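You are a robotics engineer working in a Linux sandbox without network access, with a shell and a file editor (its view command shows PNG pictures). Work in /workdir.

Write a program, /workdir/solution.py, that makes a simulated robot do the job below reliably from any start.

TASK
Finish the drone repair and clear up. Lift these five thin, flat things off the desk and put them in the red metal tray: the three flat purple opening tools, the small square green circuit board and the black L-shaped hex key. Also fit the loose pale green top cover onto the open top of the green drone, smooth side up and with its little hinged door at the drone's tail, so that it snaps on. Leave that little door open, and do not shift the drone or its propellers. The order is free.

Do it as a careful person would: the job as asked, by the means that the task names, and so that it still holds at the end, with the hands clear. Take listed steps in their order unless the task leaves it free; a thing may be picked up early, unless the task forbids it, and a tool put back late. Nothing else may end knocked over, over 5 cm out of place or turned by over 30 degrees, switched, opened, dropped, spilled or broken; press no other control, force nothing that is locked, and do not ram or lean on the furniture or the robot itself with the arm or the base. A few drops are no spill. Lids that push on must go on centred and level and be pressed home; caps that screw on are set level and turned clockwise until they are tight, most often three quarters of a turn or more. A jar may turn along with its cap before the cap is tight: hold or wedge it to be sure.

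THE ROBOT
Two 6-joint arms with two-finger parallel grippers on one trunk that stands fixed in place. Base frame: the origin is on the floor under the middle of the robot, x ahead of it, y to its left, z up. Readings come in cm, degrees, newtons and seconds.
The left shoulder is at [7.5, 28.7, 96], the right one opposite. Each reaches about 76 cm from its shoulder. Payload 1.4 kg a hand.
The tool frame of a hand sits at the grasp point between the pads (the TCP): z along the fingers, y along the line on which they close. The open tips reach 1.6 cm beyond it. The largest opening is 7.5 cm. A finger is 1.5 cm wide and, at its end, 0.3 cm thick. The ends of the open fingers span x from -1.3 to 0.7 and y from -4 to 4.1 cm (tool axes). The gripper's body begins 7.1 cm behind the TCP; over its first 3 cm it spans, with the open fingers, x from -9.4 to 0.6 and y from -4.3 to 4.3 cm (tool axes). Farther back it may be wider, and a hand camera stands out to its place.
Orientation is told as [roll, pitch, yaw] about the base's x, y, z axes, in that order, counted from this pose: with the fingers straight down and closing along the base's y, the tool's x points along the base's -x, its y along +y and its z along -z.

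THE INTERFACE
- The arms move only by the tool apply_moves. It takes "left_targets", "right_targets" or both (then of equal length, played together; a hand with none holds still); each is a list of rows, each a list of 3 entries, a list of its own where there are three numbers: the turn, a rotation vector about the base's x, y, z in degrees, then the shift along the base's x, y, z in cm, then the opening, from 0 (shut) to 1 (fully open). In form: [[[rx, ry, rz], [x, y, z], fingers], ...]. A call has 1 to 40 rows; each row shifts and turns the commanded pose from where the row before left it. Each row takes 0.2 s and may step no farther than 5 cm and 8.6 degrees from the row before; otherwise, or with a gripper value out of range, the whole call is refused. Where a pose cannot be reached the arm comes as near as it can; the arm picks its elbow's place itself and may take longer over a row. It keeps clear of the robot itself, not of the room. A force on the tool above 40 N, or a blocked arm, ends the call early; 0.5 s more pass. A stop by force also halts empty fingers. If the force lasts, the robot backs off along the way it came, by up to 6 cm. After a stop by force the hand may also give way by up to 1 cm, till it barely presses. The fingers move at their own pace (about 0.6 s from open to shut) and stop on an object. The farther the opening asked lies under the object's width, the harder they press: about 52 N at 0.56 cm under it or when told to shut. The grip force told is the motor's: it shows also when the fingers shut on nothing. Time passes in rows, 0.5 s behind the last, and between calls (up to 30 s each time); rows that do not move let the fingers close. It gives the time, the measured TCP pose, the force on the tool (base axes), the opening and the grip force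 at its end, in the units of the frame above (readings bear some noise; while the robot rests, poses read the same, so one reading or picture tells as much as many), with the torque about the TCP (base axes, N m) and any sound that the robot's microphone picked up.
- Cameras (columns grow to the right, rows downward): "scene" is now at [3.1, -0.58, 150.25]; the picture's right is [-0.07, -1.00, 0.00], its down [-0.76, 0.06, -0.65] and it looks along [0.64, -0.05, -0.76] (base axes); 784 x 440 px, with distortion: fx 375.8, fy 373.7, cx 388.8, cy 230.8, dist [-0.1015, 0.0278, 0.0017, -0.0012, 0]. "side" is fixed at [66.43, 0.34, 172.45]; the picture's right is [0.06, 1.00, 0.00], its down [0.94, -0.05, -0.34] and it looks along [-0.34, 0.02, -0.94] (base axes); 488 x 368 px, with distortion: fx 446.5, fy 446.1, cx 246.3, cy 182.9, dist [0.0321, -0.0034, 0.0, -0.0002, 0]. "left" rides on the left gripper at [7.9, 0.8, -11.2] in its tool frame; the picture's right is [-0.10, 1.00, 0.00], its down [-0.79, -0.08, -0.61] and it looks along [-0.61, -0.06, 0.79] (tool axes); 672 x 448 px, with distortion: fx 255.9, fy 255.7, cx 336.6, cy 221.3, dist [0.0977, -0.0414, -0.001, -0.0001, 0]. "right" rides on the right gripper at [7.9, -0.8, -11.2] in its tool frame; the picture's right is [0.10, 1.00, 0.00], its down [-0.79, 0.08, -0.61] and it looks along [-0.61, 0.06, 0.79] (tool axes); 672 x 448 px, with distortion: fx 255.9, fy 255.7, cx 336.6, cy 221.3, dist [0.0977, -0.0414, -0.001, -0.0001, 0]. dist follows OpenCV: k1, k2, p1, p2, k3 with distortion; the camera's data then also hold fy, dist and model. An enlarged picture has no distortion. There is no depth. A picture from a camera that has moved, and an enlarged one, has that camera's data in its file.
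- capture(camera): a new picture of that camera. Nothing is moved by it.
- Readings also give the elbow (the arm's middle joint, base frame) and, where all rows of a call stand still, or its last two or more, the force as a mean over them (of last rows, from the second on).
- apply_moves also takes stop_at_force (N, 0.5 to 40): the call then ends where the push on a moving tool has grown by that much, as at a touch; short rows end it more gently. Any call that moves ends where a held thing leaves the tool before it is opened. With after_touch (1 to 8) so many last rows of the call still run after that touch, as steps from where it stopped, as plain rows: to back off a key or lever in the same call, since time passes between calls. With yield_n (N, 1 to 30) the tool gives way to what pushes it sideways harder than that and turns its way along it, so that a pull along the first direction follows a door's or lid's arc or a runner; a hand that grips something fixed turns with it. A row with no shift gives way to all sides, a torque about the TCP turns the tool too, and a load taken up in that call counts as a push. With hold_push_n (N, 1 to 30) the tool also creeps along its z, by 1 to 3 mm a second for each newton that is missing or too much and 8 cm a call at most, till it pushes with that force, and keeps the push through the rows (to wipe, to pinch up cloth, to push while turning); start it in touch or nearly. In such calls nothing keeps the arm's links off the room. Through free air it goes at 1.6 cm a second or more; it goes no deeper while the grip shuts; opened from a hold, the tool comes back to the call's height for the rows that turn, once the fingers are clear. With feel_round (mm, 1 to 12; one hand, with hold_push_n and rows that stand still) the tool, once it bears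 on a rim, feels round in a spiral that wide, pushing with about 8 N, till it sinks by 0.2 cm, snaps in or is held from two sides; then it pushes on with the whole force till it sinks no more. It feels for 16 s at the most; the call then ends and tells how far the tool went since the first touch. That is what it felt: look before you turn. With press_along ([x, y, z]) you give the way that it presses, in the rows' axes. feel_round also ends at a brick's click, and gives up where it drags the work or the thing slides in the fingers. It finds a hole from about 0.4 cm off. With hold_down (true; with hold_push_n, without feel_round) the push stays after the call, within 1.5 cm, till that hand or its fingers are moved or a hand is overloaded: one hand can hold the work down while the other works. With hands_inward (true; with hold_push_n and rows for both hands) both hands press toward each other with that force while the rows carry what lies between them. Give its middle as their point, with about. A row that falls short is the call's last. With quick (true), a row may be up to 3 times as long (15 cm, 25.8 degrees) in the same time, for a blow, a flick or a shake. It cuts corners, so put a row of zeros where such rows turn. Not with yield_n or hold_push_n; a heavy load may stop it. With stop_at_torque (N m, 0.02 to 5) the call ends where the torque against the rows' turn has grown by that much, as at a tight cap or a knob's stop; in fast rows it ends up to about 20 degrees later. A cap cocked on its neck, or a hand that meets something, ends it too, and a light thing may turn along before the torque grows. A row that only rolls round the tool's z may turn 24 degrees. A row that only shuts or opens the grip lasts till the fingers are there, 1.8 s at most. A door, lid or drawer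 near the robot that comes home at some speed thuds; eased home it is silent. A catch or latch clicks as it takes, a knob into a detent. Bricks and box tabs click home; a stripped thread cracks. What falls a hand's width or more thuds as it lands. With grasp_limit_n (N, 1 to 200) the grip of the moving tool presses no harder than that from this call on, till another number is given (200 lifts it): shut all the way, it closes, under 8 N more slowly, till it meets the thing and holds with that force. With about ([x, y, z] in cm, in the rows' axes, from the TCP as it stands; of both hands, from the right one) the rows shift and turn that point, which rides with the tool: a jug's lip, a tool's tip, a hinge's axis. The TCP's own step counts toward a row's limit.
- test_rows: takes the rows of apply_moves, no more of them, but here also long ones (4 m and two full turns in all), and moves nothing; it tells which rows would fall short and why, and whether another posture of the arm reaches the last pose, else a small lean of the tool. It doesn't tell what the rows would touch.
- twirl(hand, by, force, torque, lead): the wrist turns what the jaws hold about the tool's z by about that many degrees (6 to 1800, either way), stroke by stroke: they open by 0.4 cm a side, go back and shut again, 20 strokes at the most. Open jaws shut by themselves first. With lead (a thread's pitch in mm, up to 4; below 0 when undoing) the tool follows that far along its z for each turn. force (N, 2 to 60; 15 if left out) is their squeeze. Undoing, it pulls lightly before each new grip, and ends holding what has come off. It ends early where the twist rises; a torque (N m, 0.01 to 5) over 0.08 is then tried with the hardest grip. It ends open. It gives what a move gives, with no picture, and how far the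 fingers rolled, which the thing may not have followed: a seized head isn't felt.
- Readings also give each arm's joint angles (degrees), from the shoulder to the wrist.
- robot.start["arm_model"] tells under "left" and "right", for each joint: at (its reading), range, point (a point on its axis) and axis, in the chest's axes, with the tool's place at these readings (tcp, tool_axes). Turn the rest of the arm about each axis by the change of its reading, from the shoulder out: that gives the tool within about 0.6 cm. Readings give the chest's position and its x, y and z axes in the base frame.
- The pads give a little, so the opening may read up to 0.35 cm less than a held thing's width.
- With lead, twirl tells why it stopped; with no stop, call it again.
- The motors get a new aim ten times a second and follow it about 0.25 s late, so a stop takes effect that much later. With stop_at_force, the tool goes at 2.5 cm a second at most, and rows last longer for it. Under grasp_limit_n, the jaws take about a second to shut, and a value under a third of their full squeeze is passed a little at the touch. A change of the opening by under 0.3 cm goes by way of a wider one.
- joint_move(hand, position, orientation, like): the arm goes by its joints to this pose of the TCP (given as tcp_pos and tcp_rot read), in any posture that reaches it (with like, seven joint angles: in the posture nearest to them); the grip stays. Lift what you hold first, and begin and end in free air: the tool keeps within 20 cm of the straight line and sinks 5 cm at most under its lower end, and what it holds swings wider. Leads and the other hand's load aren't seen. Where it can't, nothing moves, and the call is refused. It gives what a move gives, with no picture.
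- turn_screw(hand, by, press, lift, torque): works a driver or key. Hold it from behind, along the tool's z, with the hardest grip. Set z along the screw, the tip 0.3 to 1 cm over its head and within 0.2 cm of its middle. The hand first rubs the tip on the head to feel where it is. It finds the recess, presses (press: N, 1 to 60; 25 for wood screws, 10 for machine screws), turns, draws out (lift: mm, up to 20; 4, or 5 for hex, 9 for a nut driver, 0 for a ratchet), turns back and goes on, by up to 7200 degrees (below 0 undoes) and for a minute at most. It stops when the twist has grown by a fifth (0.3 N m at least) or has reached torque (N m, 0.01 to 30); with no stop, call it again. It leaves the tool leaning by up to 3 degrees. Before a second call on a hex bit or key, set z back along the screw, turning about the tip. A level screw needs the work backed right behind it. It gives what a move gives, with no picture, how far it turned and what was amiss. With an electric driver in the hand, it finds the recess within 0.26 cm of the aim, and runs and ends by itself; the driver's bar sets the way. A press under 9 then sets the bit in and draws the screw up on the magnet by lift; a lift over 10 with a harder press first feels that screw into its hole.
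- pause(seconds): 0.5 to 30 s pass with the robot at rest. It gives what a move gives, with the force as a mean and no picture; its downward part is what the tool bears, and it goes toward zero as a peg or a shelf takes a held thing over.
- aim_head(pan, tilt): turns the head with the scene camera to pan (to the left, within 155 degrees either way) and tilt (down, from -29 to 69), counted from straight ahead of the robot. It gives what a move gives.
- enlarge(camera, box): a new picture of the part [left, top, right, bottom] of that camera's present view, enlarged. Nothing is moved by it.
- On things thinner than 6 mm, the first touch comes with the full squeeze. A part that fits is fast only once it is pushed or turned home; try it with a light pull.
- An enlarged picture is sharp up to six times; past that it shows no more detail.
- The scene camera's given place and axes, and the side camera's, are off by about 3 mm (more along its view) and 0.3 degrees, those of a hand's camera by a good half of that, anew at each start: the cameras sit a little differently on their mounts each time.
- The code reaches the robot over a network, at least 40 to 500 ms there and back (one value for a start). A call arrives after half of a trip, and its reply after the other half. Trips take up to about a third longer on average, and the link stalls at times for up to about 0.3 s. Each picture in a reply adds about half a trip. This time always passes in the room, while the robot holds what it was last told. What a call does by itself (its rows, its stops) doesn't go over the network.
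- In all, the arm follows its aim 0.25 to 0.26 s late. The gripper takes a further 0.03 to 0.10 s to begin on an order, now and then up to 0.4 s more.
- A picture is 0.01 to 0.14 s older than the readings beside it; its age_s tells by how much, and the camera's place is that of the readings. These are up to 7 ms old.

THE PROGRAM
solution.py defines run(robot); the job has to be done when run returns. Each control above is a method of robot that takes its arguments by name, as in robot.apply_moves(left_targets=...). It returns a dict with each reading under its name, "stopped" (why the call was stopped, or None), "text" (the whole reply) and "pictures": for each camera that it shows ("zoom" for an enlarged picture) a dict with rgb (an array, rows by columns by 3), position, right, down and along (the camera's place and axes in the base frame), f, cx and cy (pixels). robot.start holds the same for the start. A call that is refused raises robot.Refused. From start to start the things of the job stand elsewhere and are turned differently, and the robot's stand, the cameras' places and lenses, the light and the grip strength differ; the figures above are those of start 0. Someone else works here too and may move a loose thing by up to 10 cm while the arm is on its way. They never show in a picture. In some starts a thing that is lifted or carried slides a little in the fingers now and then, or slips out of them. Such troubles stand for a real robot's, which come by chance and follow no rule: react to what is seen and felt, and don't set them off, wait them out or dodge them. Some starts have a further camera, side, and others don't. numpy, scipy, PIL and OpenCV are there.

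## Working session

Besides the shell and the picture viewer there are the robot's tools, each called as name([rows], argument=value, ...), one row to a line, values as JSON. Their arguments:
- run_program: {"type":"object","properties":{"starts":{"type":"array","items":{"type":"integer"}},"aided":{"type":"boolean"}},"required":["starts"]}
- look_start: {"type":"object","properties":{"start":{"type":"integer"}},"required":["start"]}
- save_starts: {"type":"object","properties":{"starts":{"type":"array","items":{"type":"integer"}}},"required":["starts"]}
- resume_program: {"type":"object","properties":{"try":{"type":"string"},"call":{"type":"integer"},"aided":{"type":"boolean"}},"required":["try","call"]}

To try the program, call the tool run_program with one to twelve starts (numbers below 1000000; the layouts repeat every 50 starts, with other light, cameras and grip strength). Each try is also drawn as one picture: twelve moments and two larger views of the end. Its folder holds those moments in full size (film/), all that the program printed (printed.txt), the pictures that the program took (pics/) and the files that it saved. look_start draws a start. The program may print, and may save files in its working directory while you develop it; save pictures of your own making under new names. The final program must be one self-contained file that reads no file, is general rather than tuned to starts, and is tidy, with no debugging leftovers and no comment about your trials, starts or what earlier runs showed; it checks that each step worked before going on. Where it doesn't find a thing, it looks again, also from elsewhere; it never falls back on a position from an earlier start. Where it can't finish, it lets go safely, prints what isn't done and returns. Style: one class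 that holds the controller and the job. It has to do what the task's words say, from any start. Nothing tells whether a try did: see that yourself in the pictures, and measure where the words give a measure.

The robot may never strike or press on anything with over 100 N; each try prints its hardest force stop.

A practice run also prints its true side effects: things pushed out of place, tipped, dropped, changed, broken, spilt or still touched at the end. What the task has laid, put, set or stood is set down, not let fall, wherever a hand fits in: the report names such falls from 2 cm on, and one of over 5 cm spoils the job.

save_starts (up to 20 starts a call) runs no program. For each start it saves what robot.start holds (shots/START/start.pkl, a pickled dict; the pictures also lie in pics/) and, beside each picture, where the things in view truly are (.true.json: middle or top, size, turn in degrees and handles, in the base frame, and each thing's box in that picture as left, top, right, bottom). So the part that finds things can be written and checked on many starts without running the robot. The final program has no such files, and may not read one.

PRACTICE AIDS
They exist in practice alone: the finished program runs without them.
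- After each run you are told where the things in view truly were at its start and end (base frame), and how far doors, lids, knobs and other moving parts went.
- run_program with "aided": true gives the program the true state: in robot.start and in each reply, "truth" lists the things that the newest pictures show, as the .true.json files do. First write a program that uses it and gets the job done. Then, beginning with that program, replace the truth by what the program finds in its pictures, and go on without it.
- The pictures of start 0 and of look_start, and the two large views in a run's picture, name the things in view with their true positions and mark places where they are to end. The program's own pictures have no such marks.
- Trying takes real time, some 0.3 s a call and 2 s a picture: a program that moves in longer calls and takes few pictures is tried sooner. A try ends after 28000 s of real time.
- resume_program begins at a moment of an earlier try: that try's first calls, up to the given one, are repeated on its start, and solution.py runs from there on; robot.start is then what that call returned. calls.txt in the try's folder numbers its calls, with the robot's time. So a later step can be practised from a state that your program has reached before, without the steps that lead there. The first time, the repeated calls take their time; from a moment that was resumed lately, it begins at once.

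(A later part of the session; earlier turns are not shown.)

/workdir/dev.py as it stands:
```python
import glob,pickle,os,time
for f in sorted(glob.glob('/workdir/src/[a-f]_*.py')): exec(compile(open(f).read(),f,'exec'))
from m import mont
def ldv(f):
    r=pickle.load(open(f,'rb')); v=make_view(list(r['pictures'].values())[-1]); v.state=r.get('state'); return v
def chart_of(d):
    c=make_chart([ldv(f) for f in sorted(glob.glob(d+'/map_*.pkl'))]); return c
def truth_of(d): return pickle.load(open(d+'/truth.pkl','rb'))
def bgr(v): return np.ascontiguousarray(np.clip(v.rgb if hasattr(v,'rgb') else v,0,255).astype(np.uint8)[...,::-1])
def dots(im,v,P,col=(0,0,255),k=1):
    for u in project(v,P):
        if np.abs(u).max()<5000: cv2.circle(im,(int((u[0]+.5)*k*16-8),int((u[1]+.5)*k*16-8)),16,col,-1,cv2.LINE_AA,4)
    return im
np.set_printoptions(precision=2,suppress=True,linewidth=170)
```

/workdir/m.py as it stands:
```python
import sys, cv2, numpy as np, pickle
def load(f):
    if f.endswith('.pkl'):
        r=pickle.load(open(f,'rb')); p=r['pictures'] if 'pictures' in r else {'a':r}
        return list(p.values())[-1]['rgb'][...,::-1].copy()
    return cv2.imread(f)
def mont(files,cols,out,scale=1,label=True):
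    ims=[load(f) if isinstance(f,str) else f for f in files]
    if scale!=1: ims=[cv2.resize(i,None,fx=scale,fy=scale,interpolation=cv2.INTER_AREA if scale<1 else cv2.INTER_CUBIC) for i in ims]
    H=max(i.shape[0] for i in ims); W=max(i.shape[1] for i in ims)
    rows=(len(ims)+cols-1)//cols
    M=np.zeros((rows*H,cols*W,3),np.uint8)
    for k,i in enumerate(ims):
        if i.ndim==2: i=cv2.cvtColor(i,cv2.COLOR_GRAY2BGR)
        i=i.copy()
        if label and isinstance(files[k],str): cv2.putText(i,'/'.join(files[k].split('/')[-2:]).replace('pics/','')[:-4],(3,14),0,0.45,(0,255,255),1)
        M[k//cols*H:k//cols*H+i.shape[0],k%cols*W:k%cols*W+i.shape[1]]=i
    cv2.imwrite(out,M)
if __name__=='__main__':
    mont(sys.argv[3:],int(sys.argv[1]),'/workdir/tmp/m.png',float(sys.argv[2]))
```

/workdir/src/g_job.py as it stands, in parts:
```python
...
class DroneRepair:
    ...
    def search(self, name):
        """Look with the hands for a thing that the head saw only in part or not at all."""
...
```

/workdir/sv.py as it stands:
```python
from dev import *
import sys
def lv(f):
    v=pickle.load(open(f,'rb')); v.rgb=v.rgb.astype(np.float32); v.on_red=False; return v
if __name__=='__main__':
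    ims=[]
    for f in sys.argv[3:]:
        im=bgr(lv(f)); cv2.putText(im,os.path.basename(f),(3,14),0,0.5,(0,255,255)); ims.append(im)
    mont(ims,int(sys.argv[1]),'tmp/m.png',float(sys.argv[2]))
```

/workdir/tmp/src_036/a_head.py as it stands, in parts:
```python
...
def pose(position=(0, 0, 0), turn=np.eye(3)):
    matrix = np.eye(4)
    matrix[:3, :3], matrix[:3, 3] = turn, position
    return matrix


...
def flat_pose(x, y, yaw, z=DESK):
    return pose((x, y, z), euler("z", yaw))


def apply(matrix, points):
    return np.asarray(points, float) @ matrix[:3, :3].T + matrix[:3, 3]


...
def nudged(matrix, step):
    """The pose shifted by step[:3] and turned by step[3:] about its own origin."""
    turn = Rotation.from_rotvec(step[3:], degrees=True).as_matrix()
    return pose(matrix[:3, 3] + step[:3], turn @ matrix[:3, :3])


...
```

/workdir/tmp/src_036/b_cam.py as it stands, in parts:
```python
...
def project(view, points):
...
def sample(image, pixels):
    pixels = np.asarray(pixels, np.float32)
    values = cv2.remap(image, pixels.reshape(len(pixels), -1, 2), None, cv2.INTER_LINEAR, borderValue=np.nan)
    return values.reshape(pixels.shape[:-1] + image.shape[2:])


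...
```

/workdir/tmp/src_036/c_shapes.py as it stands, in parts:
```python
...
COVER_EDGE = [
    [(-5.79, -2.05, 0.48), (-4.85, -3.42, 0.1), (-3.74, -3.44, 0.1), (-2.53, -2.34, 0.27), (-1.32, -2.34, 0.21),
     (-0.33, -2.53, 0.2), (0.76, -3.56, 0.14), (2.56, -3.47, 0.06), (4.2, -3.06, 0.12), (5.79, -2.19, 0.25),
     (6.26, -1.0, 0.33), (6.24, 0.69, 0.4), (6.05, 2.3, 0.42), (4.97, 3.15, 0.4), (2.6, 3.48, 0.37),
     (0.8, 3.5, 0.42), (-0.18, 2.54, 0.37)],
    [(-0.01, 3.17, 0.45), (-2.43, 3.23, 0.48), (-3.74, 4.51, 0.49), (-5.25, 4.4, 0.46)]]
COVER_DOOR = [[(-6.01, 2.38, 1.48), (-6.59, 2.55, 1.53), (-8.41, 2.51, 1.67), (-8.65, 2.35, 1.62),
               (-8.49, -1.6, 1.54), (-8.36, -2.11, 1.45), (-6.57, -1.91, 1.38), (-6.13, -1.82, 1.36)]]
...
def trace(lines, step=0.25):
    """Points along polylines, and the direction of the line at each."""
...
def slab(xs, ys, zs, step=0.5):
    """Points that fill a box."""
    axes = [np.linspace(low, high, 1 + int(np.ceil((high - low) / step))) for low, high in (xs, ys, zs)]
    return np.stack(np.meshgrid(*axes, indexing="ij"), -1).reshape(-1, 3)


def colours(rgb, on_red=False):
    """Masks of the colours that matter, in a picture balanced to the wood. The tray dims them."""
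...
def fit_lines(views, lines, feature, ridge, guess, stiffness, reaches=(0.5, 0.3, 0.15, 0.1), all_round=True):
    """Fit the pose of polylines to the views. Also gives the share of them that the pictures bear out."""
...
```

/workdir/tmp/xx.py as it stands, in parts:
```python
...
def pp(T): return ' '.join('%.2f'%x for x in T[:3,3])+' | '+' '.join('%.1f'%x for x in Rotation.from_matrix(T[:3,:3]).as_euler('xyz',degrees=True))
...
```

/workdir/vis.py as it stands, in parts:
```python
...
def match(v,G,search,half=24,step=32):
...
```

```bash
cd /workdir && cat > t49.py <<'E'
# corrections of the cover's hold in each look, against where it was seen to lie afterwards
import glob,re,numpy as np
np.set_printoptions(precision=2,suppress=True,linewidth=200)
g=lambda l:np.array([float(x) for x in re.search(r'\[(.*)\]',l)[1].replace('|','').split()])
R=[]
for f in sorted(glob.glob('/workdir/runs/0[3-9]*/log.txt')):
    if int(f.split('/')[3][:3])<32: continue
    H=[];plan=''
    for l in open(f):
        if 'plan cover' in l and '->' in l: plan=l
        if 'shut cover' in l: H=[]
        if 'hold cover' in l: H.append(g(l))
        if ' seated ' in l:
            if len(H)==4:
                t=re.findall(r'h(-?\d+) t(-?\d+)',plan); flip=int(t[0][0])<0
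                R.append((flip,H[2],H[3],g(l)))
                print('%-12s'%f.split('/')[3],'F' if flip else '-','t%3s'%t[0][1],H[2][[0,1,2,4]],H[3][[0,1,2,4]],g(l)[[0,1,2,4]],'True' in l)
            H=[]
for flip in (0,1):
    r=[x for x in R if x[0]==flip]
    for k,n in ((0,'x'),(1,'y')):
        A=np.array([[x[1][k],x[2][k],x[1][2],x[2][2],1] for x in r]); b=np.array([x[3][k] for x in r])
        c=np.linalg.lstsq(A,b,rcond=None)[0]; print(flip,n,len(r),'mean %.2f sd %.2f'%(b.mean(),b.std()),c,'res %.2f'%(b-A@c).std())
E
python3 t49.py
```

```text
032_start55  - t -0 [ 0.02  0.03 -0.03  0.  ] [ 0.04  0.01 -0.01 -0.4 ] [-0.05 -0.13  0.06 -0.5 ] True
032_start59  F t 30 [ 0.01 -0.   -0.02 -0.  ] [-0.01  0.02  0.01  0.  ] [ 0.07 -0.01  0.14  1.3 ] False
032_start60  - t -0 [-0.1  -0.05  0.04 -0.2 ] [-0.04  0.03 -0.05  0.1 ] [ 0.13 -0.06 -0.01 -0.1 ] True
032_start66  F t 30 [-0.03  0.02 -0.01 -0.1 ] [ 0.03  0.01  0.03 -0.1 ] [ 0.04 -0.03  0.    2.5 ] False
032_start69  F t 30 [-0.05  0.03  0.01 -0.3 ] [ 0.02  0.01 -0.01 -0.  ] [ 0.08 -0.07 -0.01  1.8 ] False
033_start22  - t -0 [ 0.   -0.03 -0.    0.1 ] [ 0.04  0.01 -0.03 -0.3 ] [0.16 0.06 0.1  1.6 ] False
033_start23  - t -0 [ 0.13 -0.11 -0.01  0.6 ] [-0.08  0.12  0.01 -0.7 ] [ 0.01 -0.09  0.01 -0.9 ] True
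033_start25  - t 10 [-0.09 -0.05  0.06  0.6 ] [ 0.09  0.05 -0.04  0.1 ] [-0.12 -0.03 -0.14 -0.  ] True
033_start26  F t 30 [-0.01  0.01  0.06  0.1 ] [ 0.01 -0.01 -0.01  0.  ] [-0.05 -0.21 -0.02  2.2 ] False
033_start28  F t 30 [-0.05 -0.03  0.01  0.2 ] [ 0.03 -0.03  0.04 -0.1 ] [ 0.05 -0.04 -0.04  2.2 ] False
034_start20  - t 10 [ 0.16  0.07  0.02 -2.  ] [-0.08 -0.01 -0.12  0.4 ] [-0.11  0.16  0.17 -3.4 ] False
034_start26  F t 30 [ 0.03 -0.03  0.04 -0.  ] [ 0.04  0.   -0.01  0.  ] [ 0.04 -0.02 -0.01  2.  ] False
034_start27  - t -0 [-0.03  0.02 -0.    0.1 ] [ 0.14  0.1   0.15 -2.1 ] [ 0.07  0.15  0.18 -0.2 ] True
034_start28  F t 30 [-0.02 -0.01 -0.08  0.3 ] [ 0.   -0.01  0.02  0.  ] [ 0.02 -0.06  0.02  1.8 ] False
034_start32  F t 30 [-0.02 -0.01  0.01  0.1 ] [-0.02  0.05  0.01 -0.  ] [ 0.06 -0.03 -0.03  2.  ] False
034_start39  - t -0 [ 0.15 -0.04  0.02  2.  ] [-0.15 -0.01 -0.06 -3.3 ] [ 0.04  0.06  0.05 -1.  ] True
036_start29  F t 30 [-0.02 -0.01  0.02  0.1 ] [ 0.1   0.11  0.01 -0.  ] [ 0.17 -0.08  0.1   0.4 ] False
036_start30  F t 30 [-0.06  0.09 -0.08 -0.1 ] [-0.02 -0.04  0.03  0.1 ] [ 0.02 -0.03 -0.01  2.9 ] False
036_start31  F t 30 [-0.03  0.   -0.    0.  ] [ 0.03  0.    0.01 -0.1 ] [ 0.25 -0.06 -0.03 -0.1 ] True
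036_start33  - t -0 [-0.    0.02 -0.03 -0.1 ] [ 0.02 -0.01 -0.01 -0.1 ] [ 0.08 -0.03  0.11  1.3 ] False
036_start39  - t -0 [0.14 0.07 0.02 1.  ] [-0.15 -0.05 -0.12 -3.  ] [ 0.03  0.03 -0.02  1.4 ] False
038_start20  - t -0 [ 0.09 -0.01 -0.02 -0.5 ] [-0.02  0.01 -0.1  -1.3 ] [ 0.11 -0.    0.02  2.2 ] False
038_start34  - t -0 [ 0.01 -0.    0.04  0.2 ] [-0.01  0.03  0.04  0.1 ] [ 0.13  0.09  0.06 -0.5 ] True
038_start35  - t -0 [ 0.29  0.11  0.58 -0.8 ] [-0.31 -0.1  -0.53  1.  ] [ 0.09  0.1   0.05 -0.2 ] True
038_start36  - t 10 [ 0.03 -0.09 -0.06 -1.  ] [-0.03  0.02  0.04  0.6 ] [-0.    0.16  0.11  1.5 ] False
038_start36  - t 10 [ 0.05 -0.03 -0.12 -2.4 ] [-0.06 -0.03  0.03  1.2 ] [ 0.03  0.09 -0.15  0.2 ] True
038_start37  F t 30 [-0.06 -0.04 -0.02  0.2 ] [ 0.1   0.07  0.01 -0.2 ] [-0.09 -0.05  0.01  1.7 ] False
038_start38  - t -0 [ 0.04  0.03  0.02 -0.2 ] [-0.01 -0.03 -0.    0.2 ] [-0.09  0.06  0.02  0.5 ] True
039_start38  - t -0 [ 0.09  0.03 -0.01 -0.3 ] [-0.1  -0.01 -0.04 -0.1 ] [-0.02  0.07  0.08  0.6 ] True
039_start51  - t -0 [ 0.02 -0.01  0.09  0.9 ] [ 0.02 -0.01 -0.05 -0.6 ] [ 0.1  -0.06 -0.11  0.4 ] True
039_start57  - t 10 [-0.01  0.02 -0.04  0.2 ] [ 0.06  0.01 -0.06 -0.8 ] [-0.18  0.04 -0.22 -1.5 ] False
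039_start57  - t -0 [ 0.03 -0.04  0.03 -0.  ] [ 0.01 -0.02 -0.09 -1.2 ] [-0.22 -0.01  0.09  2.4 ] False
039_start57  - t -0 [ 0.    0.04 -0.01  0.3 ] [ 0.02 -0.06 -0.15 -2.1 ] [ 0.06 -0.2   0.04  2.  ] False
039_start67  F t 30 [ 0.06  0.01  0.   -0.1 ] [-0.    0.02 -0.   -0.  ] [-0.12  0.05  0.04  2.3 ] False
039_start74  F t 30 [-0.1  -0.01 -0.04 -0.1 ] [0.01 0.04 0.02 0.  ] [-0.15 -0.1  -0.16  3.  ] False
0 x 21 mean 0.01 sd 0.10 [-0.47 -0.68  0.37  0.46  0.03] res 0.09
0 y 21 mean 0.02 sd 0.09 [ 0.26 -0.44  0.5   0.66  0.05] res 0.09
1 x 14 mean 0.03 sd 0.10 [0.29 0.35 0.61 1.55 0.01] res 0.10
1 y 14 mean -0.05 sd 0.06 [-0.15  0.04 -0.45  0.19 -0.06] res 0.05
```

```bash
cd /workdir && python3 - <<'E'
from sv import *
c=lv('runs/039_start62/chart50.v') if os.path.exists('runs/039_start62/chart50.v') else lv('runs/039_start62/chart49.v')
p=project(c,[(58,48,75),(28,3,75)]).astype(int)
a=bgr(c.rgb[p[0,1]:p[1,1],p[0,0]:p[1,0]])
ims=[cv2.resize(a,(672,448))]
for n in (51,):
    ims.append(bgr(255*(lv(f'runs/039_start62/l{n}.v').rgb/255).clip(0,1)**0.8))
mont(ims,2,'tmp/m.png',0.95)
E
python3 - <<'E'
import glob,re
for f in sorted(glob.glob('/workdir/runs/0[2-9]*/log.txt')):
    t0=None
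    for l in open(f):
        m=re.match(r'\s*(\d+) L\d+ shut ([a-z ]+) \d',l)
        if m: t0,n=int(m[1]),m[2]
        if 'EVENT' in l and 'left the tool' in l and n=='cover': print(f.split('/')[3],n,l.split('one')[-1].strip())
E
```

```text
030_start17 cover 50.60 30.89 79.89 h-89 t30 s-0
030_start67 cover 46.13 23.30 81.78 h-86 t30 s0
033_start24 cover 48.13 30.33 83.13 h-89 t30 s-0
039_start38 cover 41.94 35.76 79.98 h92 t-0 s-0
039_start62 cover 41.98 24.44 84.59 h-32 t19 s5
039_start67 cover 51.16 30.25 78.90 h-91 t31 s1
```

View /workdir/tmp/m.png

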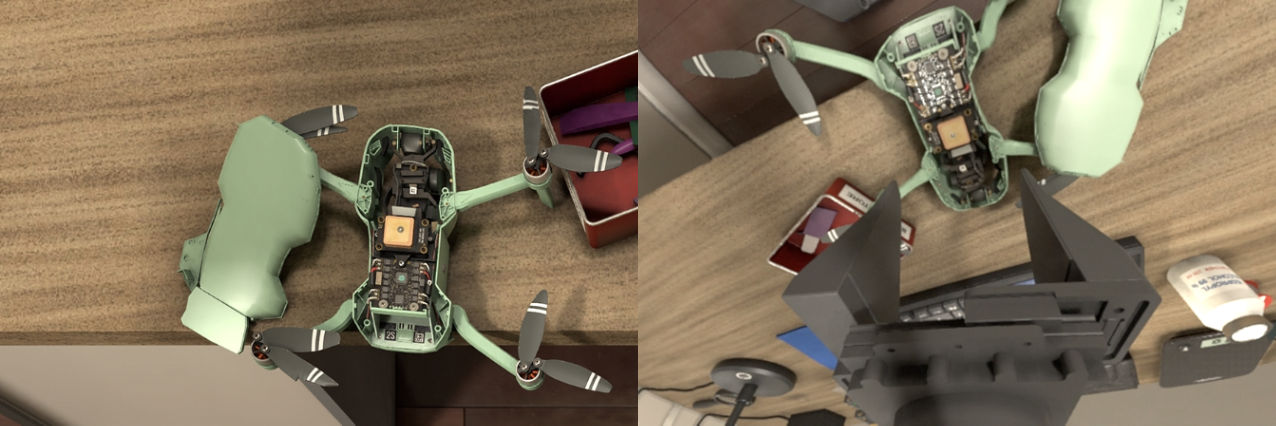

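```bash
cd /workdir && cat dev.py | head -30; ls runs/039_start62/chart*; cat > t50.py <<'E'
from sv import *
import time
ANY_WAY = np.array([0.01, 0.01, 0.01, 0.002, 0.002, 0.002])
def cover_layers():
    points, directions = trace(COVER_EDGE + COVER_DOOR)
    outward = np.cross(directions, (0, 0, 1))
    return [("pale", np.r_[points - 0.4 * outward, slab((-7, 5), (-1.5, 1.5), (1, 1))], 1), ("pale", points + 0.6 * outward, -1)]
def fit_askew(views, guess):
    layers=cover_layers()
    masks=[]
    for view in views:
        blur=0.3*view.lens[0,0]/np.linalg.norm(view.pose[:3,3]-guess[:3,3])
        masks.append(cv2.GaussianBlur(np.where(view.hidden,np.float32(0.5),colours(view.rgb)["pale"]),(0,0),blur))
    def placed(step): return guess@nudged(np.eye(4),step*(1,1,1,10,10,10))
    def misfit(step):
        p=placed(step)
        return -sum(weight*np.nan_to_num(sample(mask,project(view,apply(p,points))),nan=0.5).mean() for view,mask in zip(views,masks) for _,points,weight in layers)
    fits=[minimize(misfit,np.r_[0,0,0,roll,pitch,0],method="Powell",options={"xtol":0.05,"ftol":0.003}) for roll,pitch in ((0,0),(0,2.5),(0,-2.5),(2.5,0),(-2.5,0))]
    for f in fits:
        r=fit_lines(views,COVER_EDGE+COVER_DOOR,greenness,False,placed(f.x),ANY_WAY,all_round=False)
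        print('%.2f'%f.fun,f.nfev,pp(placed(f.x)),'->',pp(r[0]),'%.2f'%r[1])
    return fit_lines(views,COVER_EDGE+COVER_DOOR,greenness,False,placed(min(fits,key=lambda f:f.fun).x),ANY_WAY,all_round=False)
if __name__=='__main__':
    c=lv(sorted(glob.glob('runs/039_start62/chart*'))[2]); v=lv('runs/039_start62/l51.v')
    t=time.time(); p,s=fit_askew([c,v],flat_pose(39.88,28.45,-18.2,78.33)); print(time.time()-t)
    ims=[]
    for w in (c,v):
        im=bgr(w.rgb); dots(im,w,apply(p,trace(COVER_EDGE+COVER_DOOR)[0]),(0,0,255))
        q=project(w,p[:3,3]).astype(int); x,y=max(0,q[0]-200),max(0,q[1]-200); ims.append(cv2.resize(im[y:y+400,x:x+400],(400,400)))
    mont(ims,2,'tmp/m.png',1.2)
E
sed -i 's/^import time$/import time,glob/' t50.py; python3 t50.py
```

```text
import glob,pickle,os,time
for f in sorted(glob.glob('/workdir/src/[a-f]_*.py')): exec(compile(open(f).read(),f,'exec'))
from m import mont
def ldv(f):
    r=pickle.load(open(f,'rb')); v=make_view(list(r['pictures'].values())[-1]); v.state=r.get('state'); return v
def chart_of(d):
    c=make_chart([ldv(f) for f in sorted(glob.glob(d+'/map_*.pkl'))]); return c
def truth_of(d): return pickle.load(open(d+'/truth.pkl','rb'))
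def bgr(v): return np.ascontiguousarray(np.clip(v.rgb if hasattr(v,'rgb') else v,0,255).astype(np.uint8)[...,::-1])
def dots(im,v,P,col=(0,0,255),k=1):
    for u in project(v,P):
        if np.abs(u).max()<5000: cv2.circle(im,(int((u[0]+.5)*k*16-8),int((u[1]+.5)*k*16-8)),16,col,-1,cv2.LINE_AA,4)
    return im
np.set_printoptions(precision=2,suppress=True,linewidth=170)
runs/039_start62/chart00.v
runs/039_start62/chart49.v
runs/039_start62/chart51.v
runs/039_start62/chart53.v
runs/039_start62/chart55.v
runs/039_start62/chart57.v
runs/039_start62/chart59.vTraceback (most recent call last):
  File "/workdir/t50.py", line 25, in <module>
    t=time.time(); p,s=fit_askew([c,v],flat_pose(39.88,28.45,-18.2,78.33)); print(time.time()-t)
                       ~~~~~~~~~^^^^^^^^^^^^^^^^^^^^^^^^^^^^^^^^^^^^^^^^^^
  File "/workdir/t50.py", line 21, in fit_askew
    print('%.2f'%f.fun,f.nfev,pp(placed(f.x)),'->',pp(r[0]),'%.2f'%r[1])
                              ^^
NameError: name 'pp' is not defined. Did you mean: 'np'?
```

View /workdir/tmp/m.png

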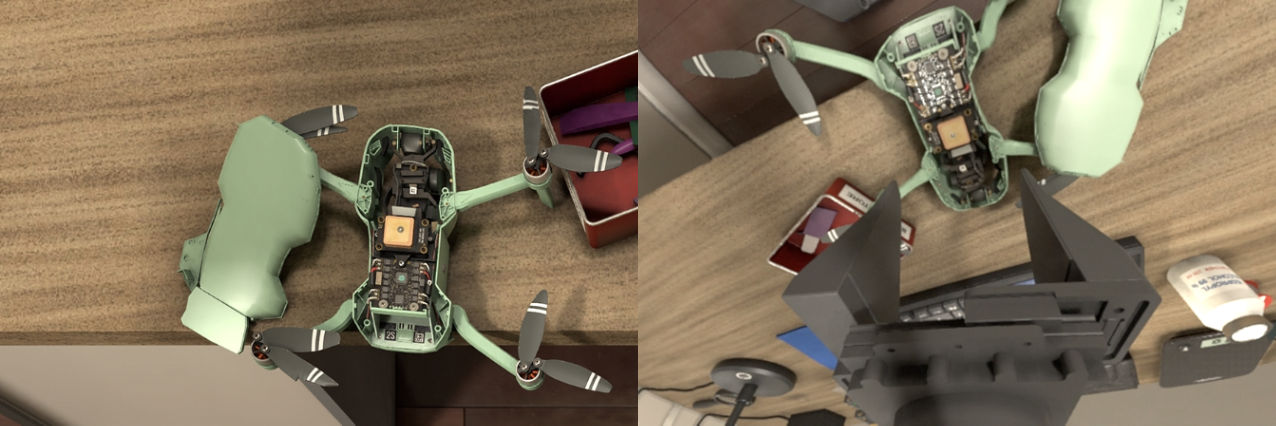

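```bash
cd /workdir; cat t50.py; wc -l src/*
```

```text
from sv import *
import time,glob
ANY_WAY = np.array([0.01, 0.01, 0.01, 0.002, 0.002, 0.002])
def cover_layers():
    points, directions = trace(COVER_EDGE + COVER_DOOR)
    outward = np.cross(directions, (0, 0, 1))
    return [("pale", np.r_[points - 0.4 * outward, slab((-7, 5), (-1.5, 1.5), (1, 1))], 1), ("pale", points + 0.6 * outward, -1)]
def fit_askew(views, guess):
    layers=cover_layers()
    masks=[]
    for view in views:
        blur=0.3*view.lens[0,0]/np.linalg.norm(view.pose[:3,3]-guess[:3,3])
        masks.append(cv2.GaussianBlur(np.where(view.hidden,np.float32(0.5),colours(view.rgb)["pale"]),(0,0),blur))
    def placed(step): return guess@nudged(np.eye(4),step*(1,1,1,10,10,10))
    def misfit(step):
        p=placed(step)
        return -sum(weight*np.nan_to_num(sample(mask,project(view,apply(p,points))),nan=0.5).mean() for view,mask in zip(views,masks) for _,points,weight in layers)
    fits=[minimize(misfit,np.r_[0,0,0,roll,pitch,0],method="Powell",options={"xtol":0.05,"ftol":0.003}) for roll,pitch in ((0,0),(0,2.5),(0,-2.5),(2.5,0),(-2.5,0))]
    for f in fits:
        r=fit_lines(views,COVER_EDGE+COVER_DOOR,greenness,False,placed(f.x),ANY_WAY,all_round=False)
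        print('%.2f'%f.fun,f.nfev,pp(placed(f.x)),'->',pp(r[0]),'%.2f'%r[1])
    return fit_lines(views,COVER_EDGE+COVER_DOOR,greenness,False,placed(min(fits,key=lambda f:f.fun).x),ANY_WAY,all_round=False)
if __name__=='__main__':
    c=lv(sorted(glob.glob('runs/039_start62/chart*'))[2]); v=lv('runs/039_start62/l51.v')
    t=time.time(); p,s=fit_askew([c,v],flat_pose(39.88,28.45,-18.2,78.33)); print(time.time()-t)
    ims=[]
    for w in (c,v):
        im=bgr(w.rgb); dots(im,w,apply(p,trace(COVER_EDGE+COVER_DOOR)[0]),(0,0,255))
        q=project(w,p[:3,3]).astype(int); x,y=max(0,q[0]-200),max(0,q[1]-200); ims.append(cv2.resize(im[y:y+400,x:x+400],(400,400)))
    mont(ims,2,'tmp/m.png',1.2)
   83 src/a_head.py
  143 src/b_cam.py
  228 src/c_shapes.py
   89 src/d_things.py
   90 src/e_arm.py
  267 src/f_plan.py
  693 src/g_job.py
 1593 total
```

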